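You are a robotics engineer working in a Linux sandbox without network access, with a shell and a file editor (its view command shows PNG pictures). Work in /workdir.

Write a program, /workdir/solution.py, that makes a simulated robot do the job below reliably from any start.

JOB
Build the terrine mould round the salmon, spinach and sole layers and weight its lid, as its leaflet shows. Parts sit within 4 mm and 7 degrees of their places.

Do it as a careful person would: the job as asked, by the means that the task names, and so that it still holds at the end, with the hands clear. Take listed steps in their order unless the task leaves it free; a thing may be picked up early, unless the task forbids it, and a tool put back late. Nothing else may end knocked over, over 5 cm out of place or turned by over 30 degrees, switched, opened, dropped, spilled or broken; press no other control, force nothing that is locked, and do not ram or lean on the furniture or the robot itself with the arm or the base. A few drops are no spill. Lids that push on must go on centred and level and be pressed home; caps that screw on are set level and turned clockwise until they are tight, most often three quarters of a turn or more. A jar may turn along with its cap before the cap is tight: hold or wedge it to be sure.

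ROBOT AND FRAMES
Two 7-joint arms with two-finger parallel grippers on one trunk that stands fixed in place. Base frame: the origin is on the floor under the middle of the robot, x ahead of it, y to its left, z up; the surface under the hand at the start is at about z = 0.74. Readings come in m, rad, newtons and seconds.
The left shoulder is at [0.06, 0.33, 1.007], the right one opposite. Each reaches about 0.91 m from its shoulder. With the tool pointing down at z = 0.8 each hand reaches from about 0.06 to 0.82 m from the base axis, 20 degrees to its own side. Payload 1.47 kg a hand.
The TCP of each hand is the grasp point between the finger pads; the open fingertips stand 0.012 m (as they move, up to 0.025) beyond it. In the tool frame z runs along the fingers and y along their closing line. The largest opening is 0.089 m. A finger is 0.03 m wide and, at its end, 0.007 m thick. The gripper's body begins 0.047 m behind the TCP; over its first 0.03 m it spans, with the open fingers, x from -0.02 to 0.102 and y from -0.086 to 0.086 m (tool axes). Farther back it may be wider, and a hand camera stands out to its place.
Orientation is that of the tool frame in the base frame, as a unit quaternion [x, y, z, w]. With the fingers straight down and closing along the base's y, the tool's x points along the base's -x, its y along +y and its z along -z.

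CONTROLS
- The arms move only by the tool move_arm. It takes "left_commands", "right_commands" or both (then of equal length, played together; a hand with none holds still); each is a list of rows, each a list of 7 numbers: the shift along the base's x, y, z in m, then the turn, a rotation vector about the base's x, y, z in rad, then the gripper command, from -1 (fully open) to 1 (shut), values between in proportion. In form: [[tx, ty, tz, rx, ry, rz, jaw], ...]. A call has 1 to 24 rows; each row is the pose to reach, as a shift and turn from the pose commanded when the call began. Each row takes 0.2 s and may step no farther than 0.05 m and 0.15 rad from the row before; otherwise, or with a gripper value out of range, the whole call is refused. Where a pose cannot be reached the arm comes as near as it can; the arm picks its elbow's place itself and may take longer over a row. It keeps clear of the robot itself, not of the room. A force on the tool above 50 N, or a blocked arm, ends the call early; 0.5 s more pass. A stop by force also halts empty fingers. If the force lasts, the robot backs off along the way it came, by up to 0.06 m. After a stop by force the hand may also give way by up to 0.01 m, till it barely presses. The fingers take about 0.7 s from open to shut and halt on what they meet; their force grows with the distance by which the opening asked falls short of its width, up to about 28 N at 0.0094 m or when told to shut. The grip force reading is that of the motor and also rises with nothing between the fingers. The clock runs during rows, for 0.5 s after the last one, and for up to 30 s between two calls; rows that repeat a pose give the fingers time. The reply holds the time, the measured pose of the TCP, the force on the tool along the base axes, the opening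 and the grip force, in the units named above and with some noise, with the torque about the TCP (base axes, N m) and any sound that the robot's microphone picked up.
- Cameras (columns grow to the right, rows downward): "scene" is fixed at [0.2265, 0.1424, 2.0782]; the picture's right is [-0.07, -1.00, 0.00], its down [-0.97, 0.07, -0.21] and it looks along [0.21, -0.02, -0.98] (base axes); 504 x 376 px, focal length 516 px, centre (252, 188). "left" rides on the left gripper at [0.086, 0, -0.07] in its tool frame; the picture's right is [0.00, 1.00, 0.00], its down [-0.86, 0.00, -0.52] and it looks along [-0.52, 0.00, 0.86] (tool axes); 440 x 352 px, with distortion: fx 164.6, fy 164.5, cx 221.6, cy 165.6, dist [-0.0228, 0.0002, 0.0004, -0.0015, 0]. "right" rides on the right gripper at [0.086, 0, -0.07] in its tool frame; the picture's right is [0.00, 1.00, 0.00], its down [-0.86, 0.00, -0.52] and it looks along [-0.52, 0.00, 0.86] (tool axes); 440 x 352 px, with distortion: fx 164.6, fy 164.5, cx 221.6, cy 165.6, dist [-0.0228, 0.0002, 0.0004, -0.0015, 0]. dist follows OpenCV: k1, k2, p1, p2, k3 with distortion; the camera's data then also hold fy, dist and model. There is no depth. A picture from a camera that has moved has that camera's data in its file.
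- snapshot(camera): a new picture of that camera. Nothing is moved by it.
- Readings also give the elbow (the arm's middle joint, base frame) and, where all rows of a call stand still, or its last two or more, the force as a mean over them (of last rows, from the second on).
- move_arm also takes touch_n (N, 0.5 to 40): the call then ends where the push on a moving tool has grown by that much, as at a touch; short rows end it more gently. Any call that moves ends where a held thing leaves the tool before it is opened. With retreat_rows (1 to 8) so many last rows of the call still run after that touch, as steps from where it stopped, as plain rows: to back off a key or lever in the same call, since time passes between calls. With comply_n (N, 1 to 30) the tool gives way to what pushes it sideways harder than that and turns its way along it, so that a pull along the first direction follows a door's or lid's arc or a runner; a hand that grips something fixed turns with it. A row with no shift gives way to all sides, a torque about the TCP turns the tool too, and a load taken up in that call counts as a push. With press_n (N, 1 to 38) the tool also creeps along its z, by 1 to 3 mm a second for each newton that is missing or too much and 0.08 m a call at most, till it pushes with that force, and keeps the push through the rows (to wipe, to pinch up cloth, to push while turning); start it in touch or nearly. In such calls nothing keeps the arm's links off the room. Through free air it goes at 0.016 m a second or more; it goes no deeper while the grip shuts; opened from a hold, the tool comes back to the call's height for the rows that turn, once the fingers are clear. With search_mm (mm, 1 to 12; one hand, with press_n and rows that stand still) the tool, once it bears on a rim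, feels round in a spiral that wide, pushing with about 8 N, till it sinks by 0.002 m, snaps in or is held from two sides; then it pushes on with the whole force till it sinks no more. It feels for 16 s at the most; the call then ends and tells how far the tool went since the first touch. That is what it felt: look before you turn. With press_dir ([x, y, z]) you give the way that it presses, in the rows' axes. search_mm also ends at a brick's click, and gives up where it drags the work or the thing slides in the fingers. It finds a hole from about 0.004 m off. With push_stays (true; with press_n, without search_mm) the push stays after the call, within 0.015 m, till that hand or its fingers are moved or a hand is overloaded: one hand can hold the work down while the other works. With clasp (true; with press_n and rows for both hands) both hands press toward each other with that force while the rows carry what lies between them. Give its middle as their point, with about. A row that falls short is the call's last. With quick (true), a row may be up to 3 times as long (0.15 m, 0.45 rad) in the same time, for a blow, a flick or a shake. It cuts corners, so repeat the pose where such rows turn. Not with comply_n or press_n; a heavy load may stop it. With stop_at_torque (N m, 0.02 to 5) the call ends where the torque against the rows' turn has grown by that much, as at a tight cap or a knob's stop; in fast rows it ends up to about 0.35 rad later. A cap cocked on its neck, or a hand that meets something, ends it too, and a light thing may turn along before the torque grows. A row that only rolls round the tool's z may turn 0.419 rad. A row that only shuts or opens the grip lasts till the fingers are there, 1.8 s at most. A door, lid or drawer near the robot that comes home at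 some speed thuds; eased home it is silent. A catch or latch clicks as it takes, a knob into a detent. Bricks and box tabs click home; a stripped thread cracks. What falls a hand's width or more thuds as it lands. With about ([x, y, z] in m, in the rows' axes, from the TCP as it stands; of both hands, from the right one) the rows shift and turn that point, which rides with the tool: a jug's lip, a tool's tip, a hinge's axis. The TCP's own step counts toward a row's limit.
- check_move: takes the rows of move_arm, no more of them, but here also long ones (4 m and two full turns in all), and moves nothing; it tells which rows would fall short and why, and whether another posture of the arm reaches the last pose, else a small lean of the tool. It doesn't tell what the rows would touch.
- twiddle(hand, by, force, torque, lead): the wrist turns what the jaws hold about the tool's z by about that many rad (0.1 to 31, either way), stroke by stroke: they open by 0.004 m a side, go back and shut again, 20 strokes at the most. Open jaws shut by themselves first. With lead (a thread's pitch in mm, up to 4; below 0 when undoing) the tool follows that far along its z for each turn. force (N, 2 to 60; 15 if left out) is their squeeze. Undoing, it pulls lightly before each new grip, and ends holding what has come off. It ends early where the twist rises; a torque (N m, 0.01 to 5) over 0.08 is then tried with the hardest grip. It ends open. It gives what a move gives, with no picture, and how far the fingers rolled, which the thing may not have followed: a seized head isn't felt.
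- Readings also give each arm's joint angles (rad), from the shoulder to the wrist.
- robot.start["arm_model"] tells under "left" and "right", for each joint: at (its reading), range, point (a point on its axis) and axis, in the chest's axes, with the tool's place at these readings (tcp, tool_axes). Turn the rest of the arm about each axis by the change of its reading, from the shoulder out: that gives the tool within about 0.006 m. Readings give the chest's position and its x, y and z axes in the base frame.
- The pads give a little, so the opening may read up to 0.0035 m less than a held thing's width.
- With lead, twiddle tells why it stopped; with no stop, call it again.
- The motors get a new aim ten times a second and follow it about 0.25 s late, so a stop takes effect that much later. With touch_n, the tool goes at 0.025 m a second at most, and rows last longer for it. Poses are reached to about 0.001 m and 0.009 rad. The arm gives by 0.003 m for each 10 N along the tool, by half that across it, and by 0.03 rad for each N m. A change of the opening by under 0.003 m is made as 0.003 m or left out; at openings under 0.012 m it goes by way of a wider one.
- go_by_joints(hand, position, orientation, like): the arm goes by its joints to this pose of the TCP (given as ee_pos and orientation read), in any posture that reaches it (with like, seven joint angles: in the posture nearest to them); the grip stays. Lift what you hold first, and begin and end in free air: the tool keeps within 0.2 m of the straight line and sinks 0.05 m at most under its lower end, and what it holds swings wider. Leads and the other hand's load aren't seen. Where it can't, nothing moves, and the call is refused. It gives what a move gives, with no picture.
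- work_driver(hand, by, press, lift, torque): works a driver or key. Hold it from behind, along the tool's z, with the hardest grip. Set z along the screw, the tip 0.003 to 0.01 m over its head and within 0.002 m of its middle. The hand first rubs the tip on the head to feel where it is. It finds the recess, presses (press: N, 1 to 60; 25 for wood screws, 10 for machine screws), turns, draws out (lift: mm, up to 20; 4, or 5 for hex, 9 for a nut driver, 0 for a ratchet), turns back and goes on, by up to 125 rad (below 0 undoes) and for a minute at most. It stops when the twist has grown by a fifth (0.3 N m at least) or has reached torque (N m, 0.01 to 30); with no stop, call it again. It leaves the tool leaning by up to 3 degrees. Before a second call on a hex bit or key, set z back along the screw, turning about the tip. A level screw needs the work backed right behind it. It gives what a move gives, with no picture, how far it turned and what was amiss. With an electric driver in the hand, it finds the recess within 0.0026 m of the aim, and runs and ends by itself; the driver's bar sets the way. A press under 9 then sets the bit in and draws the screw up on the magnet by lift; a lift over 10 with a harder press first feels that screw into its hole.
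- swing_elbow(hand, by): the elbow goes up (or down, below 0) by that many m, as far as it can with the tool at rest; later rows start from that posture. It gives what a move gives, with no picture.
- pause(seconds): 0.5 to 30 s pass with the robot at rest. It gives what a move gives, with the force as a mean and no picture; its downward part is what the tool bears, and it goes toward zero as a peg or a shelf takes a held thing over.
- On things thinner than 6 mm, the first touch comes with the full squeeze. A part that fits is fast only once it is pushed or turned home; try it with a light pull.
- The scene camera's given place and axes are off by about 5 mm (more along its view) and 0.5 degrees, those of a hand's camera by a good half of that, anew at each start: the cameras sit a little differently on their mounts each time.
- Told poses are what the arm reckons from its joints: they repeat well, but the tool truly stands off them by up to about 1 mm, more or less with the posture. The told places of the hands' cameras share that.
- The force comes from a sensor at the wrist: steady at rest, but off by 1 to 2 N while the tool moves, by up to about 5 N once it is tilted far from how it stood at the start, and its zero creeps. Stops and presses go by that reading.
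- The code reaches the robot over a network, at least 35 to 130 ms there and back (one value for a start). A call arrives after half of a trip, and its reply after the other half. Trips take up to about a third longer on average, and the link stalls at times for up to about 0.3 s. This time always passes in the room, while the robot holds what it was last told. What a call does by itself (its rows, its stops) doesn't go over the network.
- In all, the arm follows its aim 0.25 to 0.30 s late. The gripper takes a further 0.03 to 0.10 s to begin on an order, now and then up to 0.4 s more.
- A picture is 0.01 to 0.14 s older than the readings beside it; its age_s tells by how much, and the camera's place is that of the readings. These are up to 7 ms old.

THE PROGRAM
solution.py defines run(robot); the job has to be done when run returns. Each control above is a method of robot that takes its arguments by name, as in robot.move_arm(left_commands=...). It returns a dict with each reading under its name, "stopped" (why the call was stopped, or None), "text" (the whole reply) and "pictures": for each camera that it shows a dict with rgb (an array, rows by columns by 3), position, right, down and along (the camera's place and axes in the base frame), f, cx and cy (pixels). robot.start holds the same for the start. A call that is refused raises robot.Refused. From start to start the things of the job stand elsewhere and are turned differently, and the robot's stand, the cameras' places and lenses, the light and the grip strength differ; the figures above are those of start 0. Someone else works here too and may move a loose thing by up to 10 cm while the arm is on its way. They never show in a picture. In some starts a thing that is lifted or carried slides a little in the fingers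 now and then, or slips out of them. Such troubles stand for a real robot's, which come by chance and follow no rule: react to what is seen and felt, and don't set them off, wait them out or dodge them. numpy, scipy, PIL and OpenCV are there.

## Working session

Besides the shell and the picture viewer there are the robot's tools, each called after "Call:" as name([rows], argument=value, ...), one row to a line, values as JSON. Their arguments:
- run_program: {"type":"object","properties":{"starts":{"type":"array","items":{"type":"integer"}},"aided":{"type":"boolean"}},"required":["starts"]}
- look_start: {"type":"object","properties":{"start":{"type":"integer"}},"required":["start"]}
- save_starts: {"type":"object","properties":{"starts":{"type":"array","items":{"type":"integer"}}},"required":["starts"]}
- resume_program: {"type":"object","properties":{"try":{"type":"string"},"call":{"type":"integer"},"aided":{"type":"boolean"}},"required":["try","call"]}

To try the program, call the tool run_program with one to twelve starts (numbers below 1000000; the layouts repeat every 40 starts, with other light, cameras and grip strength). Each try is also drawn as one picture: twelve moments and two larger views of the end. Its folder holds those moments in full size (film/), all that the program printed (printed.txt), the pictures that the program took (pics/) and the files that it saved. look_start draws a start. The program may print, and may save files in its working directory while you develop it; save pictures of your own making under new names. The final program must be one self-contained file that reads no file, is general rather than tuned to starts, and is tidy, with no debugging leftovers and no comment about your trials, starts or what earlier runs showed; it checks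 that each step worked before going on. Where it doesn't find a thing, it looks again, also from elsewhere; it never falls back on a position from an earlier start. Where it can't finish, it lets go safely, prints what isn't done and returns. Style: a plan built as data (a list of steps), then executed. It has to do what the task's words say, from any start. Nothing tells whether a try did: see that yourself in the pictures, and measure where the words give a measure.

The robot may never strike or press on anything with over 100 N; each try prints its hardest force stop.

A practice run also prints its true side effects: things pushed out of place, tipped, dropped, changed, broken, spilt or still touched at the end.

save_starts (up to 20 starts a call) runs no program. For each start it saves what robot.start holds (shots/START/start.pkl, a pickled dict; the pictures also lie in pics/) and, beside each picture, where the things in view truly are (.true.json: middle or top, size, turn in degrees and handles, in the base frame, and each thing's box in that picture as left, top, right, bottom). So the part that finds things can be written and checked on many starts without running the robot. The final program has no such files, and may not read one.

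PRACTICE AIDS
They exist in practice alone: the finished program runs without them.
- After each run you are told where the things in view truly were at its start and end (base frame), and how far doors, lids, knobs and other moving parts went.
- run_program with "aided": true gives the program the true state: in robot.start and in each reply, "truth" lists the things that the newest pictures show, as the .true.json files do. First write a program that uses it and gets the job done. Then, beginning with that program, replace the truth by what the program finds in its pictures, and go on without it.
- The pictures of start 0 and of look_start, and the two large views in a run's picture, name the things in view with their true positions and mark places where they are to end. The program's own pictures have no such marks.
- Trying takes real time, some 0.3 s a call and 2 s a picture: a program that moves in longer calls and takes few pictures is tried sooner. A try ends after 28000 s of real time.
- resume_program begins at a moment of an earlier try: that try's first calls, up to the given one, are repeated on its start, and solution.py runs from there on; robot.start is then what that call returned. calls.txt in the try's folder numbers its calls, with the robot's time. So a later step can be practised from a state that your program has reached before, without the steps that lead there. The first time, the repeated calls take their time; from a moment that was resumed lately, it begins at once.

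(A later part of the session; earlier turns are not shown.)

```bash
cd /workdir && sed -n 1,470p solution.py
```

```text
"""Builds the terrine mould as its leaflet shows. Lengths are in mm, angles in rad."""
import contextlib
import copy
import functools
import heapq
import itertools
import math
from dataclasses import dataclass, field, replace

import cv2
import numpy as np
from scipy.spatial.transform import Rotation

TABLE = 740.0   # height of the counter
HIGH = 945.0    # an empty hand travels at this height
WIDEST = 88.8   # opening of the fingers
SQUARE = math.pi / 2
DOWN = np.diag([-1.0, 1.0, -1.0, 1.0])


# ---------------------------------------------------------------- frames and shapes

def frame(shift=(0, 0, 0), turn=(0, 0, 0)):
    result = np.eye(4)
    result[:3, :3] = Rotation.from_rotvec(turn).as_matrix()
    result[:3, 3] = shift
    return result


def level(x=0.0, y=0.0, z=0.0, yaw=0.0):
    return frame((x, y, z), (0, 0, yaw))


def inverse(pose):
    return np.linalg.inv(pose)


def apply(pose, points):
    return points @ pose[:3, :3].T + pose[:3, 3]


def turn_of(matrix):
    return Rotation.from_matrix(matrix[:3, :3]).as_rotvec()


def heading(pose):
    return math.atan2(pose[1, 0], pose[0, 0])


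def raised(pose, height):
    return level(z=height) @ pose


def between(start, end, share):
    step = inverse(start) @ end
    return start @ frame(step[:3, 3] * share, turn_of(step) * share)


def wrapped(angle, period=2 * math.pi):
    return (angle + period / 2) % period - period / 2


def unit(vectors):
    return vectors / (np.linalg.norm(vectors, axis=-1, keepdims=True) + 1e-9)


def dot(a, b):
    return (a * b).sum(-1)


class Shape:
    """Convex solids (face normals, face offsets, corners) and points along their edges.

    An edge point is a place, the piece of edge it stands for, the normals of its two faces and its rounding.
    """

    def __init__(self, solids=(), places=np.zeros((0, 3)), ways=np.zeros((0, 3, 3)), roundings=np.zeros(0)):
        self.solids, self.places, self.ways, self.roundings = list(solids), places, ways, roundings

    def __add__(self, other):
        return Shape(self.solids + other.solids, np.concatenate([self.places, other.places]),
                     np.concatenate([self.ways, other.ways]), np.concatenate([self.roundings, other.roundings]))

    def at(self, pose):
        turn, shift = pose[:3, :3], pose[:3, 3]
        solids = [(normals @ turn.T, offsets + normals @ turn.T @ shift, apply(pose, corners))
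                  for normals, offsets, corners in self.solids]
        return Shape(solids, apply(pose, self.places), self.ways @ turn.T, self.roundings)

    def grown(self, margin):
        return Shape((normals, offsets + margin, corners) for normals, offsets, corners in self.solids)

    @property
    def middle(self):
        return (self.places.min(0) + self.places.max(0)) / 2

    def distance(self, points):
        result = np.full(len(points), 1e3)
        for normals, offsets, _ in self.solids:
            result = np.minimum(result, (points @ normals.T - offsets).max(1))
        return result

    def hides(self, points, eye, margin):
        hidden = np.zeros(len(points), bool)
        for normals, offsets, _ in self.solids:
            room = offsets + margin - points @ normals.T
            rate = (eye - points) @ normals.T + 1e-9
            enter = np.where(rate < 0, room / rate, 0).max(1)
            leave = np.where(rate > 0, room / rate, 1).min(1)
            hidden |= np.maximum(enter, 0) < leave
        return hidden

    def outline(self, eye, soft=False):
        """The edge points that face the eye: where they appear, and their pieces of edge. Soft adds rounded creases."""
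        along, one, two = self.ways.transpose(1, 0, 2)
        facing_one, facing_two = dot(eye - self.places, one), dot(eye - self.places, two)
        contour = facing_one * facing_two < 0
        crease = (facing_one > 0) & (facing_two > 0) & (dot(one, two) < 0.5) & (soft | (self.roundings < 1.5))
        keep = (contour | crease) & ~self.hides(self.places, eye, -0.05)
        bulge = unit(one * np.where(contour, abs(facing_two), 1)[:, None]
                     + two * np.where(contour, abs(facing_one), 1)[:, None])
        places = self.places + self.roundings[:, None] * (bulge - one - two)
        return places[keep], along[keep]


def prism(ring, foot, top, rounding):
    """An upright solid over a ring of corners given anticlockwise."""
    up = np.array([0.0, 0.0, 1.0])
    low, high = (np.c_[ring, np.full(len(ring), z)] for z in (foot, top))
    sides = unit(np.cross(np.roll(low, -1, 0) - low, up))
    places, ways, roundings = [], [], []
    for k in range(len(ring)):
        for start, end, one, two in ((low[k - 1], low[k], sides[k - 1], -up), (high[k - 1], high[k], sides[k - 1], up),
                                     (low[k], high[k], sides[k - 1], sides[k])):
            length = np.linalg.norm(end - start)
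            count = max(round(length / 4), round(1.4 * math.sqrt(length))) if one @ sides[k] < 0.5 else round(length / 4 + 0.5)
            places += [start + (end - start) * (i + 0.5) / count for i in range(count)]
            ways += [[(end - start) / max(count, 1), one, two]] * count
            roundings += [rounding if one @ two < 0.5 else 0.0] * count
    solid = np.vstack([sides, up, -up]), np.r_[dot(sides, low), top, -foot], np.vstack([low, high])
    return Shape([solid], np.array(places), np.array(ways), np.array(roundings))


def box(x, y, half_x, half_y, foot, top, rounding=0.4):
    return prism(np.array([(1, 1), (-1, 1), (-1, -1), (1, -1)]) * (half_x, half_y) + (x, y), foot, top, rounding)


def cylinder(x, y, radius, foot, top, sides=24):
    angles = np.arange(sides) * 2 * math.pi / sides
    ring = np.c_[np.cos(angles), np.sin(angles)] * radius / math.cos(math.pi / sides)
    return prism(ring + (x, y), foot, top, 0.4)


def union(shapes):
    return sum(shapes, Shape())


def pair(shape):
    return shape + shape.at(level(yaw=math.pi))


def fingertip(opening):
    """How far the fingertips stand beyond the TCP."""
    return math.sqrt(55 ** 2 - (opening / 2 - 8.93) ** 2) - 30.04


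def fingers(opening):
    """The fingers in the tool frame."""
    half, tip = opening / 2, fingertip(opening)
    return pair(box(0, half + 3.5, 15, 3.5, tip - 42, tip) + box(0, half + 10.3, 8, 3.3, tip - 42, tip - 9)
                + box(0, half + 13, 15, 9, tip - 56, tip - 40) + box(0, half + 21, 12, 13, -47, min(tip - 56, -46)))


CAMERA_MOUNT = frame((86.2, 0, -70), (0, -0.5435, 0)) @ level(yaw=SQUARE)
HAND_BODY = box(41, 0, 61, 86, -110, -47) + box(0, 0, 45, 55, -260, -77)


# ---------------------------------------------------------------- the parts and the plan

@dataclass(frozen=True, eq=False)
class Hold:
    """A way to take a part between the pads."""
    face: np.ndarray      # on the part: top and middle of the gripped faces, z up, y along the closing line
    width: float
    depth: float          # how far the fingertips reach down from there
    room: float = 20.0    # how much wider the fingers are as they come
    squeeze: float = 0.0  # the opening asked
    cost: float = 0.0
    short: float = 0.0    # how far over its seat the part has to be let go
    feel: bool = False    # whether the fingertips go on down to what the part lies on
    lean: float = 0.0     # how far the fingers come in askew, and so tip the part as they shut
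    shove: float = 0.0    # how far a finger may push aside what lies next to the part


@dataclass(frozen=True, eq=False)
class Kind:
    name: str
    shape: Shape          # the origin is the middle of its foot
    colour: tuple         # log of red/green, blue/green and brightness against the counter; then their spreads
    holds: tuple = ()
    foot: float = TABLE   # height of what it stands on at first
    turns: int = 2        # in how many turns about its z it looks the same
    sketch: Shape = None  # the edges to search for, where they differ from the shape's
    held: Shape = None    # its shape in the fingers, where that differs
    falls: tuple = ()     # the turns about its x in which it may lie, other than upright
    rescues: tuple = ()   # holds by which one hand takes it from there and offers it to the other


def sideways(x, y, z, yaw=0.0):
    """The faces for holds from either side of a part."""
    return [frame((x, y * side, z), (-side * SQUARE, 0, 0)) @ level(yaw=yaw) for side in (1, -1)]


def layer(name, colour):
    holds = tuple(Hold(level(z=17), 48, depth, room, 44.5, cost + more, shove=shove)
                  for depth, cost in ((14.5, 0), (10.5, 2), (7.5, 4))
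                  for room, shove, more in ((13, 0, 0), (8, 0, 0.6), (4.5, 0, 1.2), (2.5, 0, 2), (2.5, 3, 8)))
    return Kind(name, box(0, 0, 68, 24, 0, 17, rounding=2.2), colour, holds, TABLE + 4,
                held=box(0, 0, 68, 23.3, 0, 17, rounding=2.2))


CREAM, STEEL = (0, -0.03, 0.2, 0.06, 0.07, 0.25), (0, 0, 0.2, 0.08, 0.1, 0.6)
ANY_COLOUR = (0, 0, 0, 1, 1, 2)
LEANING = (SQUARE / 3, 2 * SQUARE / 3, SQUARE)
SALMON = layer("salmon layer", (0.36, -0.29, -0.15, 0.15, 0.13, 0.3))
SPINACH = layer("spinach layer", (-0.22, -0.37, -0.78, 0.12, 0.15, 0.35))
SOLE = layer("sole layer", CREAM)
BASE = Kind("base", box(0, 0, 105, 50, 0, 8) + box(0, 0, 68, 26.4, 8, 18) + pair(box(0, 36.5, 62, 4.5, 8, 18))
            + pair(box(96, 0, 4, 41, 8, 18)), CREAM)
RIBS = pair(union(box(x, y, 1.5, 2, 0, 74) for x in (70.2, 78.8) for y in (-4, 4)))
LONG_WALL = Kind("long wall", box(0, 0, 91, 2, 0, 74) + RIBS, STEEL,
                 tuple(Hold(level(x, z=74), 4, depth, cost=abs(x) / 8 + cost, short=depth - 11)
                       for x in (0, -25, 25, -45, 45) for depth, cost in ((17, 0), (11, 20))),
                 TABLE + 8, sketch=box(0, 0, 91, 2, 0, 74), falls=LEANING,
                 rescues=tuple(Hold(face, 74, depth, room, cost=cost + (x / 40) ** 2, feel=depth < 7)
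                               for x in (-90, -72, -45, -25, 0, 25, 45, 72, 90) for face in sideways(x, 2, 37)
                               for depth, room, cost in ((12, 14, 0), (6, 14, 2), (3, 7, 6))))
END_WALL = Kind("end wall", box(0, 0, 26, 2, 0, 74), STEEL,
                (Hold(level(z=74), 4, 23, short=12), Hold(level(z=74), 4, 11, cost=20),
                 Hold(level(z=74, yaw=SQUARE), 52, 15, 10, cost=7, short=16.5),
                 *(Hold(level(x, z=74), 4, 15, cost=22, short=16) for x in (-14, 14))),
                TABLE + 8, falls=LEANING,
                rescues=tuple(Hold(face, width, depth, 9, cost=cost + more, feel=depth < 8)
                              for width, cost, place in
                              [(52, abs(z - 37) / 12, (0, 2, z, SQUARE)) for z in (-2, 8, 22, 37, 52, 66, 76)]
                              + [(74, abs(x) / 7, (x, 2, 37)) for x in (-28, -20, 20, 28)]
                              for face in sideways(*place) for depth, more in ((12, 0), (7, 2), (3.6, 5))))
CLAMP = Kind("clamp", box(0, 0, 39, 6, 22.5, 34, rounding=1.2) + pair(box(35.5, 0, 3.5, 2, 0, 22.5)),
             (-0.27, 0.38, -0.45, 0.14, 0.17, 0.35),
             (*(Hold(level(z=34), 12, depth, cost=cost + 60 * abs(lean), lean=lean)
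                for depth, cost in ((21, 0), (14, 3)) for lean in (0, -0.08, 0.08, -0.16, 0.16)),
              Hold(level(z=34, yaw=SQUARE), 78, 18, 10.8, cost=7),
              *(Hold(level(x, z=34), 12, 10, cost=12) for x in (-20, 20))),
             falls=(SQUARE, math.pi),
             rescues=(*(Hold(face, 78, 10, 10.8) for face in sideways(0, 6, 24, SQUARE)),
                      *(Hold(face, 11.5, 8, 12, cost=3) for x in (-14, 14) for face in sideways(x, 6, 28.25)),
                      Hold(DOWN @ level(yaw=SQUARE), 78, 19, 10.8),
                      *(Hold(level(x, z=22.5) @ DOWN, 12, 8, 12, cost=3) for x in (-14, 14))))
LID = Kind("lid", box(0, 0, 66.5, 25, 0, 10) + box(0, 0, 4, 15, 10, 38) + pair(cylinder(37.5, 0, 4, 10, 30, 12)), CREAM,
           (Hold(level(z=38, yaw=SQUARE), 8, 24),))
WEIGHT = Kind("weight", cylinder(0, 0, 19, 0, 30), (0, 0.03, -1.1, 0.08, 0.08, 0.4),
              tuple(Hold(level(z=30, yaw=k * math.pi / 8), 38, depth, 16, cost=cost)
                    for k in range(8) for depth, cost in ((23, 0), (16, 3), (9, 8))),
              turns=16, falls=(SQUARE,),
              rescues=tuple(Hold(face, width, depth, 14, cost=cost) for width, yaw, depth, cost in
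                            ((30, 0, 27, 0), (38, SQUARE, 27, 0), (30, 0, 14, 3)) for face in sideways(0, 19, 15, yaw)))
RACK_SLOTS = ((LONG_WALL, level(0, 24, 8)), (LONG_WALL, level(0, 72, 8)),
              (END_WALL, level(45, -24, 8)), (END_WALL, level(-45, -24, 8)))
RACK = Kind("rack", box(0, 0, 100, 95, 0, 8) + union(box(x, y, 12, 9.5, 8, 20) for x in (-45, 45) for y in (-24, 24, 72))
            + union(box(x, -72, 42, 9.5, 8, 20) for x in (-53, 53)), (0.18, -0.27, -0.5, 0.07, 0.09, 0.3), turns=1,
            sketch=box(0, 0, 100, 95, 0, 8) + union((kind.sketch or kind.shape).at(slot) for kind, slot in RACK_SLOTS))
TRAY = Kind("tray", box(0, 0, 90, 125, 0, 4) + pair(box(88, 0, 2, 125, 4, 9) + box(0, 123, 86, 2, 4, 9)),
            (-0.15, 0.25, -0.9, 0.15, 0.2, 0.4), sketch=box(0, 0, 90, 125, 0, 9))


@dataclass(frozen=True, eq=False)
class Step:
    kind: Kind
    places: tuple                  # on the base
    entries: tuple = ()            # heights over its place at which the part meets a narrow opening
    guides: Kind = None            # the parts that form that opening
    tolerance: tuple = (2.5, 2.5, 2.0, 0.05)   # along its x, y and z, and its turn
    sidle: tuple = (level(),)      # offsets from its place: the first for the way down, the others before the last entry


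LAYERS = (SALMON, SPINACH, SOLE)
# A long wall comes down clear of the layers; then its rib hooks round their ends and draws them into line.
HOOK = (level(3, 2.5), level(3, 0.2, yaw=-0.031), level(-0.5, 0.2, yaw=-0.031))
PLAN = [
    Step(SALMON, (level(z=18),), tolerance=(1.5, 1.2, 2.5, 0.02)),
    Step(SPINACH, (level(z=35),), tolerance=(1.5, 1.2, 2.5, 0.02)),
    Step(SOLE, (level(z=52),), tolerance=(1.5, 1.2, 2.5, 0.02)),
    Step(LONG_WALL, (level(0, 29.1, 8), level(0, -29.1, 8, math.pi)), entries=(61, 10), tolerance=(2, 2, 2, 0.028), sidle=HOOK),
    Step(END_WALL, (level(74.5, 0, 8, SQUARE), level(-74.5, 0, 8, SQUARE)), entries=(74,), guides=LONG_WALL),
    Step(CLAMP, (level(74.5, 0, 60, SQUARE), level(-74.5, 0, 60, SQUARE)), entries=(22,), guides=LONG_WALL),
    Step(LID, (level(z=69),), entries=(25, 13), guides=LONG_WALL),
    Step(WEIGHT, (level(37.5, 0, 79), level(-37.5, 0, 79)), entries=(20,), guides=LID),
]

# ---------------------------------------------------------------- seeing

def camera_pose(picture):
    pose = np.eye(4)
    axes = np.array([picture["right"], picture["down"], picture["along"]]).T
    pose[:3, :3] = Rotation.from_matrix(axes).as_matrix()
    pose[:3, 3] = np.array(picture["position"]) * 1000
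    return pose


def sample(image, pixels):
    pixels = pixels.astype(np.float32)
    return cv2.remap(image, pixels[..., 0], pixels[..., 1], cv2.INTER_LINEAR)


class View:
    """A picture from a hand's camera."""

    def __init__(self, picture, arm):
        self.lens, self.arm = picture, arm
        self.tool = camera_pose(picture) @ inverse(CAMERA_MOUNT)
        self.image = picture["rgb"].astype(np.float32)
        smooth = cv2.GaussianBlur(self.image, (0, 0), 0.5)
        self.slopes = [cv2.Scharr(smooth, -1, 1 - axis, axis, scale=1 / 32) for axis in (0, 1)]
        self.clear = np.zeros(self.image.shape[:2], np.uint8)
        self.clear[3:284, 3:-3] = 1
        for _, _, corners in fingers(arm.opening).solids:
            hull = cv2.convexHull(self.project(apply(self.tool, corners)).round().astype(np.int32))
            cv2.fillConvexPoly(self.clear, hull, 0)
        self.clear = cv2.erode(self.clear, np.ones((3, 3), np.uint8))

    @property
    def camera(self):
        return self.tool @ self.arm.mount

    def project(self, points):
        x, y, depth = np.moveaxis(apply(inverse(self.camera), points), -1, 0)
        x, y = x / np.maximum(depth, 1e-3), y / np.maximum(depth, 1e-3)
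        k1, k2, p1, p2, k3 = self.lens["dist"]
        square = np.minimum(x * x + y * y, 5.0)
        scale = 1 + square * (k1 + square * (k2 + square * k3))
        u = self.lens["f"] * (x * scale + 2 * p1 * x * y + p2 * (square + 2 * x * x)) + self.lens["cx"] - 0.5
        v = self.lens["fy"] * (y * scale + p1 * (square + 2 * y * y) + 2 * p2 * x * y) + self.lens["cy"] - 0.5
        return np.where((square < 5.0)[..., None], np.stack([u, v], -1), -100.0)

    def shows(self, pixels):
        column, row = np.moveaxis(pixels.round().astype(int), -1, 0)
        return self.clear[np.clip(row, 0, self.clear.shape[0] - 1), np.clip(column, 0, self.clear.shape[1] - 1)] > 0

    def without(self, shape):
        """The picture with the edges of the shape left out."""
        places, pieces = shape.outline(self.camera[:3, 3], soft=True)
        ends = np.stack([self.project(places + side * pieces / 2) for side in (-1, 1)], 1).round().astype(np.int32)
        view = copy.copy(self)
        view.clear = cv2.polylines(self.clear.copy(), list(ends[(ends > -50).all((1, 2))]), False, 0, 2)
        return view

    def likeness(self, colour):
        """Per pixel, how near it comes to a colour that is given against that of the counter."""
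        logs = np.log(self.image + 12)
        tints = np.dstack([logs[..., 0] - logs[..., 1], logs[..., 2] - logs[..., 1], logs.mean(2)])
        seen = tints[self.clear > 0]
        counter = np.median(seen[seen[:, 2] > np.median(seen[:, 2])], axis=0)
        misses = (tints - counter - colour[:3]) / colour[3:]
        return np.exp(-0.5 * dot(misses, misses)).astype(np.float32)

    def profiles(self, shape, others, offsets, soft=False):
        """For each edge point in sight: its place, its weight, the pixels it crosses per mm, and the contrast across it."""
        eye = self.camera[:3, 3]
        places, pieces = shape.outline(eye, soft)
        pixels = self.project(places)
        tangent = self.project(places + pieces / 2) - self.project(places - pieces / 2)
        length = np.linalg.norm(tangent, axis=1)
        keep = self.shows(pixels) & (length > 0.3) & ~others.hides(places, eye, 0.3)
        places, pixels, tangent, weights = places[keep], pixels[keep], unit(tangent[keep]), np.minimum(length[keep] / 2, 1)
        if not len(places):
            return places, weights, places, np.zeros((0, len(offsets)))
        normal = tangent[:, ::-1] * (-1, 1)
        rates = np.stack([dot(self.project(places + step) - pixels, normal) * 10 for step in np.eye(3) / 10], 1)
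        line = pixels[:, None] + normal[:, None] * offsets[:, None]
        dx, dy = (sum(sample(slope, line + k * tangent[:, None]) for k in (-0.8, 0, 0.8)) / 3 for slope in self.slopes)
        across, beside = (np.linalg.norm(dx * way[:, :1, None] + dy * way[:, 1:, None], axis=2) for way in (normal, tangent))
        return places, weights, rates, np.maximum(across - 0.5 * beside, 0) * self.shows(line)


def leverage(places, rates, pivot):
    """Pixels crossed per shift along, and turn about, the axes of the pivot."""
    return np.hstack([rates @ pivot[:3, :3], np.cross(places - pivot[:3, 3], rates) @ pivot[:3, :3]])


def sweep(lever, weights, contrast, offsets, now, reach):
    """The step, in spreads, that lays most edge points on edges of the picture."""
    telling = weights * np.sqrt(dot(lever @ np.linalg.inv(lever.T @ lever + 30 * np.eye(len(now))), lever))
    worth = contrast / (contrast + 5) * (telling / telling.mean())[:, None]
    rows = np.arange(len(lever))

    def best(steps):
        columns = np.clip(((steps @ lever.T - offsets[0]) / (offsets[1] - offsets[0])).round(), 0, len(offsets) - 1)
        return steps[np.argmax(worth[rows, columns.astype(int)].mean(1) - 0.004 * dot(now + steps, now + steps))]

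    step = best(np.random.default_rng(0).normal(size=(2500, lever.shape[1])) * reach * np.linspace(0, 1, 2500)[:, None] ** 0.4)
    for way in list(np.linalg.eigh(lever.T @ lever)[1].T[::-1]) * 2:
        step = best(step + np.sinh(np.linspace(-3, 3, 101))[:, None] * reach / 5 * way)
    return step


def refine(lever, weights, contrast, offsets, now, radius):
    """A robust least-squares step, in spreads, toward the nearest edges; and the share of points that lie on one."""
    left, middle, right = contrast[:, :-2], contrast[:, 1:-1], contrast[:, 2:]
    peaks = np.where((middle > left) & (middle >= right), middle * np.exp(-2 * (offsets[1:-1] / radius) ** 2), 0)
    rows, columns = np.arange(len(lever)), peaks.argmax(1)
    left, middle, right = left[rows, columns], middle[rows, columns], right[rows, columns]
    miss = offsets[columns + 1] + (offsets[1] - offsets[0]) / 2 * (left - right) / np.minimum(left + right - 2 * middle, -1e-6)
    trust = np.clip((middle - 2) / 8, 0, 1) * (peaks.max(1) > 0.1)
    step = np.zeros(lever.shape[1])
    for _ in range(6):
        pull = weights * trust / (1 + ((miss - lever @ step) / (0.3 * radius)) ** 2) ** 2
        step = np.linalg.solve(lever.T @ (lever * pull[:, None]) + np.eye(len(step)), lever.T @ (pull * miss) - now)
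    return step, np.average((trust > 0.1) & (abs(miss - lever @ step) < 0.8), weights=weights)


def fit(shape, pose, views, others, spread, mount_spread=None):
    """Lays the shape's edges on those of the pictures. Returns its pose and the share of edge points seen.

    The spread tells how far the pose may be off along and about level axes through the middle of its foot.
    With mount_spread, the place of the camera on its hand is corrected too.
    """
    pivot = level(*apply(pose, shape.middle)[:2], apply(pose, shape.places)[:, 2].min(), heading(pose))
    spreads = np.r_[spread, () if mount_spread is None else mount_spread]
    now, found, share = np.zeros(len(spreads)), pose, 0.0
    for reach, radius in ((1.0, 30), (0.4, 12), (0, 3), (0, 2), (0, 2)):
        offsets = np.arange(-radius - 1, radius + 1.1, 0.5)
        parts = []
        for view in views:
            places, weights, rates, contrast = view.profiles(shape.at(found), others, offsets, soft=reach > 0)
            lever = np.hstack([leverage(places, rates, pivot), -leverage(places, rates, view.camera)])
            parts.append((lever[:, :len(spreads)] * spreads, weights, contrast))
        edges = [np.concatenate(values) for values in zip(*parts)]
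        if len(edges[0]) < 12:
            return pose, 0.0
        if reach:
            step = sweep(*edges, offsets, now, reach)
        else:
            step, share = refine(*edges, offsets, now, radius)
        now += step
        found = pivot @ frame(*(now * spreads)[:6].reshape(2, 3)) @ inverse(pivot) @ pose
        if mount_spread is not None:
            views[0].arm.mount = views[0].arm.mount @ frame(*(step * spreads)[6:].reshape(2, 3))
    return found, share


def best_fit(shape, poses, views, others, spread):
    return max((fit(shape, pose, views, others, spread) for pose in poses), key=lambda match: match[1])


class Evidence:
    """Pictures in which the edges of known things count for nothing."""

    def __init__(self, views, known, screen):
        self.views, self.rests, self.screen = views, [view.without(known) for view in views], screen

    def share(self, shape):
        """The share of the shape's edge points that lie on a further edge."""
        hits, count = 0.0, 5.0
        for whole, rest in zip(self.views, self.rests):
            _, weights, _, contrast = rest.profiles(shape, self.screen, np.linspace(-1, 1, 5))
            inner = contrast[:, 1:-1]
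            hits += weights @ ((inner > 2.8) & (inner > contrast[:, :-2]) & (inner >= contrast[:, 2:])).any(1)
            count += (weights.sum() + whole.profiles(shape, self.screen, np.zeros(1))[1].sum()) / 2
        return hits / count
```

```bash
cd /workdir && sed -n 470,930p solution.py
```

```text
def slide_scores(shape, pose, view, others, drops):
    """How well the picture shows the shape lower than the pose by each of these lengths."""
    scores = []
    for drop in drops:
        _, weights, rates, contrast = view.profiles(shape.at(raised(pose, -drop)), others, np.array([-0.4, 0, 0.4, -1.6, 1.6]))
        peak = np.maximum(contrast[:, :3].max(1) - contrast[:, 3:].mean(1), 0)
        telling = weights * np.minimum(abs(rates[:, 2]), 0.5) ** 2
        scores.append((telling * peak / (peak + 4)).sum() / (telling.sum() + 0.5))
    return np.array(scores)


def plan_maps(views, likenesses, ground):
    """The pictures laid on a level grid: edge direction (cosine and sine of twice its angle) and likeness of colour."""
    total, weights = 0.0, 0.02
    for view, likeness in zip(views, likenesses):
        pixels = view.project(ground)
        flat = cv2.GaussianBlur(np.log(sample(view.image, pixels) + 30), (0, 0), 0.6)
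        dx, dy = (cv2.Scharr(flat, -1, axis, 1 - axis, scale=1 / 32) for axis in (0, 1))
        power = dot(dx, dx) + dot(dy, dy) + 0.025 ** 2
        maps = np.dstack([(dot(dx, dx) - dot(dy, dy)) / power, 2 * dot(dx, dy) / power, sample(likeness, pixels)])
        rays = view.camera[:3, 3] - ground
        weight = cv2.erode(view.shows(pixels).astype(np.uint8), np.ones((3, 3))) * (rays[..., 2] ** 2 / dot(rays, rays)) ** 2
        total, weights = total + maps * weight[..., None], weights + weight[..., None]
    maps = cv2.GaussianBlur((total / weights).astype(np.float32), (0, 0), 0.7)
    maps[..., :2] -= 0.7 * cv2.GaussianBlur(maps, (0, 0), 5)[..., :2]
    return maps.transpose(2, 0, 1).copy()


def search(kind, rest, views, area, taken):
    """Yields (score, pose), best first, where the area (x from, x to, y from, y to) looks like the thing from above."""
    shape = (kind.sketch or kind.shape).at(rest)
    upper = shape.ways[:, 1:, 2].max(1) > 0.1
    tops = Shape(shape.solids, shape.places[upper], shape.ways[upper], shape.roundings[upper])
    places, along = tops.outline(np.array([0, 0, 1e5]))
    places, along = (values[::len(places) // 60 or 1] for values in (places, unit(along)))
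    cell, span = 2.0, np.linalg.norm(places[:, :2], axis=1).max()
    border, inset = math.ceil(span / cell), 0.85 if span > 120 else 0.6
    xs, ys = (np.arange(area[k] - border * cell, area[k + 1] + border * cell, cell) for k in (0, 2))
    grid = np.stack(np.meshgrid(xs, ys, indexing="ij"), -1)
    likenesses = [view.likeness(kind.colour) for view in views]
    heights, crosswise = (places[:, 2] / 4).round(), (abs(along[:, 1]) > 0.7).astype(int)
    maps = {z: plan_maps(views, likenesses, np.dstack([grid, np.full(grid.shape[:2], places[heights == z, 2].mean())]))
            for z in set(heights)}
    spots = grid[border:-border, border:-border]
    best, best_yaw = np.zeros((2, *spots.shape[:2]))

    def shifted(layer, place):
        i, j = (border + round(value / cell) for value in place[:2])
        return layer[i:i + len(spots), j:j + spots.shape[1]]

    for yaw in np.arange(0, 2 * math.pi / (kind.turns if rest[2, 2] > 0.999 else 1), 5 / span):
        edges, colour = np.zeros((2, *best.shape), np.float32), np.zeros(best.shape, np.float32)
        for place, way, z, group in zip(apply(level(yaw=yaw), places), along, heights, crosswise):
            twice = 2 * (math.atan2(way[1], way[0]) + yaw)
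            edges[group] -= math.cos(twice) * shifted(maps[z][0], place) + math.sin(twice) * shifted(maps[z][1], place)
            colour += shifted(maps[z][2], place * inset)
        weaker = (edges / np.bincount(crosswise)[:, None, None].astype(np.float32)).min(0)
        score = (edges.sum(0) / len(places) + weaker) / 2 * np.sqrt(colour / len(places))
        best_yaw[score > best] = yaw
        best = np.maximum(best, score)
    spots, best, best_yaw = spots.reshape(-1, 2), best.ravel(), best_yaw.ravel()
    for z in np.linspace(shape.places[:, 2].min() + 3, shape.places[:, 2].max() - 3, 3):
        best[taken.distance(np.c_[spots, np.full(len(spots), z)]) < 2] = 0
    while best.max() > 0:
        k = best.argmax()
        yield best[k], level(*spots[k], 0, best_yaw[k]) @ rest
        best[np.linalg.norm(spots - spots[k], axis=1) < 25] = 0


# ---------------------------------------------------------------- the arms

class Trouble(Exception):
    """Something went wrong, or is not as it was seen."""


class Arm:
    def __init__(self, robot, name):
        self.robot, self.name, self.side = robot, name, 1 if name == "left" else -1
        self.shoulder = np.array(robot.start["chest position"]) * 1000 + (60, 330 * self.side, 0)
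        self.mount = CAMERA_MOUNT
        self.bias = np.zeros(3)   # what the readings lack against the camera's data
        self.asked = WIDEST
        self.read(robot.start)
        self.aimed = self.pose    # the pose commanded, which the rows of a call count from

    def read(self, reply):
        self.pose = frame(np.array(reply[self.name + "_ee_pos"]) * 1000 + self.bias,
                          Rotation.from_quat(reply[self.name + "_orientation"]).as_rotvec())
        self.opening = reply[self.name + "_grip_width"] * 1000
        self.squeeze = reply[self.name + "_gripper_force"]

    def look(self):
        view = View(self.robot.snapshot(camera=self.name)["pictures"][self.name], self)
        self.bias = self.bias + (view.tool[:3, 3] - self.pose[:3, 3]) / 2
        self.pose, self.aimed = view.tool, between(self.aimed, view.tool, 0.75)
        return view

    def wrist(self, pose):
        return pose[:3, 3] - 246.8 * pose[:3, 2] - self.shoulder

    def slack(self, pose):
        """How much farther the arm could stretch."""
        wrist, axis = self.wrist(pose), pose[:3, 2]
        return 649 - np.linalg.norm(wrist - 76 * unit(wrist - axis * (wrist @ axis)))

    def bearing(self, pose):
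        x, y, _ = self.wrist(pose)
        return math.atan2(y, x)

    def roll(self, pose):
        """The last joint's angle, counted from the camera facing the shoulder; it cannot pass through zero."""
        return self.side * (math.atan2(-pose[0, 1], pose[1, 1]) - self.bearing(pose)) % (2 * math.pi)

    def within_reach(self, pose):
        while self.slack(pose) < 1.5:
            pose = level(*-unit(self.wrist(pose)[:2])) @ pose
        return pose

    def over(self, x, y, z, roll, lean=0.0):
        """A pose that points down, with the fingers leaning away from the shoulder by so much."""
        bearing = math.atan2(y - self.shoulder[1], x - self.shoulder[0])
        return self.within_reach(level(x, y, z, bearing) @ frame(turn=(0, -lean, 0)) @ level(yaw=self.side * roll) @ DOWN)

    def across(self, pose, height):
        """A pose that has the camera over the middle of a long thing, with its ends to the left and right."""
        poses = [level(*pose[:2, 3], height, heading(pose) + turn) @ DOWN @ level(-75) for turn in (SQUARE, -SQUARE)]
        return self.within_reach(min(poses, key=lambda pose: (not 0.4 < self.roll(pose) < 5.9, -self.slack(pose))))

    def play(self, poses, touch=None):
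        """Goes through the poses. Returns whether a touch ended the move."""
        for first in range(0, len(poses), 20):
            start, goals = self.aimed, poses[first:first + 20]
            rows = [[*(goal[:3, 3] - start[:3, 3]) / 1000, *turn_of(goal @ inverse(start)), 1 - 2 * self.asked / WIDEST]
                    for goal in goals]
            options = {self.name + "_commands": np.array(rows).tolist()} | ({"touch_n": touch} if touch else {})
            try:
                reply = self.robot.move_arm(**options)
            except self.robot.Refused as refusal:
                raise Trouble(f"a move of the {self.name} arm was refused: {refusal}") from refusal
            self.read(reply)
            touched = "as much as was asked" in (reply["stopped"] or "")
            self.aimed = goals[-1]
            if touched:
                way = goals[-1][:3, 3] - start[:3, 3]
                self.aimed = between(start, goals[-1], (self.pose[:3, 3] - start[:3, 3]) @ way / (way @ way + 1e-6))
            elif reply["stopped"] or np.linalg.norm((self.pose - self.aimed) * (100, 100, 100, 1)) > 4:
                self.aimed = self.pose
            if reply["stopped"] and not touched:
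                raise Trouble(f"the {self.name} arm was stopped: {reply['stopped']}")
            if touched:
                return True
        return False

    def move(self, goal, stride=35.0, touch=None):
        """Goes straight to the goal, turning the way that the last joint allows."""
        start = self.aimed
        swing = self.side * (self.roll(goal) - self.roll(start)) + self.bearing(goal) - self.bearing(start)
        swing = swing if np.linalg.norm(turn_of(goal @ inverse(start))) > 0.3 else 0.0
        lean = turn_of(level(yaw=-swing) @ goal @ inverse(start))
        shift = goal[:3, 3] - start[:3, 3]
        count = math.ceil(max(np.linalg.norm(shift) / stride, (abs(swing) + np.linalg.norm(lean)) / 0.12, 1))
        poses = []
        for share in np.arange(1, count + 1) / count:
            pose = level(yaw=swing * share) @ frame(turn=lean * share) @ start
            pose[:3, 3] = start[:3, 3] + shift * share
            poses.append(self.within_reach(pose))
        return self.play(poses + poses[-1:], touch)

    def lift(self, height, stride):
        self.move(raised(self.aimed, height), stride)

    def rise(self, height, stride=25.0):
        if self.pose[2, 3] < height - 2:
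            self.lift(height - self.pose[2, 3], stride)

    def travel(self, goal):
        """Takes the hand over everything to the goal, and the arm into its usual posture."""
        self.rise(HIGH)
        above = self.within_reach(raised(goal, max(HIGH - goal[2, 3], 0)))
        like = [-self.side * self.bearing(above), 0.2, 0, 1.9, 0, 1.2, self.roll(above) - math.pi]
        try:
            self.read(self.robot.go_by_joints(hand=self.name, position=(above[:3, 3] / 1000).tolist(),
                                              orientation=Rotation.from_matrix(above[:3, :3]).as_quat().tolist(), like=like))
            self.aimed = self.pose
        except self.robot.Refused:
            self.move(above)
        if goal[2, 3] < HIGH:
            self.move(goal)

    def set_opening(self, opening):
        self.asked = min(opening, WIDEST)
        self.play([self.aimed] * 2)

    def park(self):
        if np.linalg.norm(self.pose[:3, 3] - (360, 460 * self.side, 1000)) > 20:
            self.travel(self.over(360, 460 * self.side, 1000, 0.6))


# ---------------------------------------------------------------- choosing a grip

MEETING = (430, 0, 985)   # where one hand passes a part to the other
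TILTS = np.radians(np.arange(-55, 56, 5))   # of the tool, about the closing line


@dataclass(eq=False)
class Thing:
    kind: Kind
    pose: np.ndarray
    place: np.ndarray = None   # where it belongs on the base, once it is there
    disturbed: bool = False    # whether it may rest askew
    handled: bool = False      # whether it has been in the fingers
    evidence: float = 0.45     # the share of its edges that a picture has to show; less once a doubt proved idle
    barred: tuple = ()         # the closing lines with which the hand met something on its way to it

    @property
    def shape(self):
        return self.kind.shape.at(self.pose)


@dataclass(eq=False)
class Grip:
    cost: float
    arm: Arm
    hold: Hold
    tool: np.ndarray            # the tool's pose on the part
    flip: np.ndarray = None     # the part's turn on its place
    origin: np.ndarray = None   # the tool's pose for putting the part back, while it holds on
    opening: float = 0.0        # as the fingers shut on the part

    def taking(self, pose, out=0.0):
        """The tool's pose for taking the part at that pose, or so far out from it."""
        face = self.hold.face
        return pose @ face @ frame(turn=(self.hold.lean, 0, 0)) @ level(z=out) @ inverse(face) @ self.tool

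    def coming(self):
        """The open hand, in the part's frame."""
        return hand(self.hold.width + self.hold.room).at(self.tool)

    def part(self):
        return self.arm.pose @ inverse(self.tool)


@functools.cache
def hand(opening):
    """The whole gripper with its camera and the wrist, in the tool frame."""
    return fingers(min(opening, WIDEST)) + HAND_BODY


def tool_on(hold, flipped, tilt):
    """The tool's pose on the part, leaning about the closing line, with the pads' bearing centred on the faces."""
    turn = level(yaw=math.pi * flipped) @ frame(turn=(0, tilt, 0)) @ DOWN
    pad = np.array(list(itertools.product(np.linspace(-15, 15, 31), [0], fingertip(hold.width) - np.arange(30))))
    pad = apply(turn, pad)
    height = -hold.depth - pad[:, 2].min()
    return hold.face @ level(-pad[pad[:, 2] + height < 0, 0].mean(), 0, height) @ turn


def reach_cost(arm, pose, lift):
    slack = min(arm.slack(pose), arm.slack(raised(pose, lift)))
    if slack < 3 or not 0.35 < arm.roll(pose) < 2 * math.pi - 0.35 or pose[2, 2] > -0.55:
        return math.inf
    return max(25 - slack, 0) / 8 + 4 * math.acos(-max(pose[2, 2], -1)) ** 1.5


def corners_of(shape):
    return np.vstack([solid[2] for solid in shape.solids])


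def nearness_cost(gripper, obstacle):
    finger_gap, body_gap = (min(part.distance(obstacle.places).min(), obstacle.distance(corners_of(part)).min())
                            for part in (Shape(gripper.solids[:-2]), Shape(gripper.solids[-2:])))
    return math.inf if finger_gap < 0.8 or body_gap < 3 else max(5 - finger_gap, 0) / 3 + max(15 - body_gap, 0) / 4


def crowding_cost(gripper, pose, things):
    """Grows as the gripper nears the counter, the things on it, or the leaflet that leans behind them."""
    gripper = gripper.at(pose)
    if corners_of(gripper)[:, 2].min() < TABLE + 0.5:
        return math.inf
    near = [thing.shape for thing in things if np.linalg.norm(thing.pose[:2, 3] - pose[:2, 3]) < 300]
    back = max([pose[0, 3]] + [thing.pose[0, 3] for thing in things if abs(thing.pose[1, 3] - pose[1, 3]) < 150])
    beyond = (corners_of(Shape(gripper.solids[-2:])) - (back, 0, TABLE)) @ (1, 0, -0.7)
    return (nearness_cost(gripper, union(near)) if near else 0) + (max(beyond.max() + 25, 0) / 30) ** 2


def grips(arms, thing, others, seat=None, lift=0.0, handed=False):
    """Yields, best first, the grips that bring the thing down on the seat from that height.

    They take it as it lies, unless it is handed to them. Without a seat they are the grips for handing it over.
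    """
    kind, queue, known, used = thing.kind, [], {}, set()
    flips = [level(yaw=2 * math.pi * k / kind.turns) for k in range(kind.turns)]
    for hold, flipped, tilt in itertools.product(kind.rescues if seat is None else kind.holds, (0, 1), TILTS):
        if hold.lean if handed else (thing.pose @ hold.face)[2, 2] < 0.5:
            continue
        tool = tool_on(hold, flipped, tilt)
        if hand(hold.width + hold.room).distance(apply(inverse(tool), kind.shape.places)).min() < min(hold.room / 3, 2):
            continue
        for arm in arms:
            cost = hold.cost + (0 if handed else reach_cost(arm, Grip(0, arm, hold, tool).taking(thing.pose), 50))
            for flip in (flips[:1] if seat is None else flips) if cost < math.inf else ():
                more = 20 * abs(tilt) if seat is None else reach_cost(arm, seat @ flip @ tool, lift)
                queue.append((cost + more, len(queue), False, Grip(cost + more, arm, hold, tool, flip)))

    def crowding(opening, pose):
        key = (opening, pose.round(2).tobytes())
        return known[key] if key in known else known.setdefault(key, crowding_cost(hand(opening), pose, others))

    heapq.heapify(queue)
    while queue and queue[0][0] < math.inf:
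        _, number, checked, grip = heapq.heappop(queue)
        if id(grip.tool) in used:
            continue
        if checked:
            used.add(id(grip.tool))
            yield grip
        else:
            hold = grip.hold
            if not handed:
                outs = (0, hold.depth + 6) if (thing.pose @ hold.face)[2, 2] < 0.97 else (0,)
                grip.cost += max(crowding(hold.width + hold.room - 2 * hold.shove, grip.taking(thing.pose, out)) for out in outs)
                grip.cost += sum(3 for line in thing.barred if line @ grip.taking(thing.pose)[:3, 1] > 0.85)
            if seat is not None and grip.cost < math.inf:
                grip.cost += crowding(hold.width + 12, raised(seat @ grip.flip, hold.short) @ grip.tool)
            heapq.heappush(queue, (grip.cost, number, True, grip))


def hand_overs(one, other, thing, others, seat, lift):
    """Yields grips for the one hand to take the thing and for the other to bring it to the seat."""
    takers = []
    for giver in itertools.islice(grips([one], thing, others), 60):
        takers = takers or list(itertools.islice(grips([other], thing, others, seat, lift, handed=True), 250))
        giving = giver.coming()
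        for taker in takers:
            nearness = nearness_cost(taker.coming(), giving)
            if nearness < math.inf:
                yield [giver, replace(taker, cost=taker.cost + nearness)]
                break


def choose_grips(arms, thing, others, seat, lift):
    """The grip that takes the thing to the seat; else a giver's and a taker's; else none."""
    for grip in grips(arms, thing, others, seat, lift):
        return [grip]
    pairs = [both for one, other in itertools.permutations(arms)
             for both in itertools.islice(hand_overs(one, other, thing, others, seat, lift), 6)]
    return min(pairs, key=effort, default=[])


def effort(chosen):
    return sum(grip.cost + 30 for grip in chosen) if chosen else 1e3


def meeting(giver, taker):
    """The part's pose in the air, with each hand coming from its own side and from above."""
    one, two = giver.tool[:3, 2], taker.tool[:3, 2]
    axes = [unit(two - one) * giver.arm.side, unit(one + two + 0.2 * taker.tool[:3, 0] * (one @ two < -0.9))]
    turn = frame(turn=Rotation.align_vectors([(0, 1, 0), (0, 0, -1)], axes, weights=(10, 1))[0].as_rotvec())
    return frame(MEETING) @ turn @ frame(-(giver.tool + taker.tool)[:3, 3] / 2)

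# ---------------------------------------------------------------- the job

COUNTER = (240, 880, -460, 500)
SURVEY = ((380, 220, 0.5, 0.0), (550, 200, 0.5, 0.0), (660, 150, math.pi, 0.4))   # x, y to the arm's side, roll, lean
SURE, LIKELY, POSSIBLE = 0.42, 0.34, 0.27   # merits of a match
NUDGES = ((0, 0), (0, 0), (0.7, 0), (-0.7, 0), (0, 0.7), (0, -0.7), (1.5, 0), (-1.5, 0), (0, 1.4), (0, -1.4))


@dataclass(order=True)
class Match:
    merit: float
    pose: np.ndarray = field(compare=False)
    score: float = field(compare=False)   # of the search that led to it


def half_turns(pose):
    return round(heading(pose) / math.pi) * math.pi


def square(centre, half):
    return centre[0] - half, centre[0] + half, centre[1] - half, centre[1] + half


def resting_spread(thing, shift):
    """How far a thing may be from where it was seen. A clamp, or a thing that was disturbed, may rest askew on something."""
    kind = thing.kind
    height, tilt = (2.5, 0.06) if kind is CLAMP else (1.0, 0.03) if thing.disturbed else (0.4, 0.003)
    unturned = kind is WEIGHT and thing.pose[2, 2] > 0.9
    return shift, shift, height, tilt, tilt, 1e-4 if unturned else shift / np.ptp(kind.shape.places[:, 0]) * 2


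def rests(kind, heights, tilt=(0, 0, 0)):
    """The ways in which a thing may lie at these heights, as poses over the origin."""
    poses = [frame(turn=tilt) @ frame(turn=(fall, 0, 0)) @ frame(-kind.shape.middle) for fall in (0, *kind.falls)]
    return [raised(pose, height - apply(pose, kind.shape.places)[:, 2].min()) for pose in poses for height in heights]


def plausibility(places, others):
    """Falls from 1 as a thing floats, or sinks into the counter or into others."""
    foot, gaps = places[:, 2].min(), others.distance(places)
    if foot > TABLE + 30 and gaps.min() > 8:
        return 0.0
    return (gaps > -1.5).mean() / (1 + 0.1 * max(TABLE - 0.5 - foot, 0))


def misfit(thing, seat):
    """How far the thing is from the seat: along the seat's x, y and z, and its turn."""
    error = inverse(seat) @ thing.pose
    yaw = 0.0 if thing.kind is WEIGHT else wrapped(heading(error), math.pi)
    return np.array([*error[:3, 3], math.hypot(yaw, math.acos(min(error[2, 2], 1)))])


class Job:
    def __init__(self, robot):
        self.arms = [Arm(robot, name) for name in ("left", "right")]
        self.things = []
        self.base = None
        self.at_first = None   # the counter as it was at the start

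    def every(self, kind):
        return [thing for thing in self.things if thing.kind is kind]

    def besides(self, *things):
        return [other for other in self.things if other not in things]

    def known(self, *things):
        return union(other.shape for other in self.besides(*things))

    def screen(self, *things):
        """What may hide these things."""
        return union(other.shape for other in self.besides(*things) if other.kind not in (RACK, TRAY))

    def built(self):
        return [thing for thing in self.things if thing.place is not None]

    def open_layer(self):
        """The top layer, as long as the walls are not all round it."""
        enclosed = all(wall.place is not None for wall in self.every(END_WALL))
        return [] if enclosed else [thing for thing in self.built() if thing.kind in LAYERS][-1:]

    def mould(self):
        return union(thing.shape for thing in self.built())

    def nearest(self, spot):
        return min(self.arms, key=lambda arm: np.linalg.norm(spot - arm.shoulder))

    def use(self, arm):
        for other in self.arms:
            if other is not arm:
                other.park()

    # ------------------------------------------------------------ finding things

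    def survey(self):
        views = []
        for arm in self.arms:
            self.use(arm)
            for x, y, roll, lean in SURVEY:
                arm.travel(arm.over(x, y * arm.side, 985, roll, lean))
```

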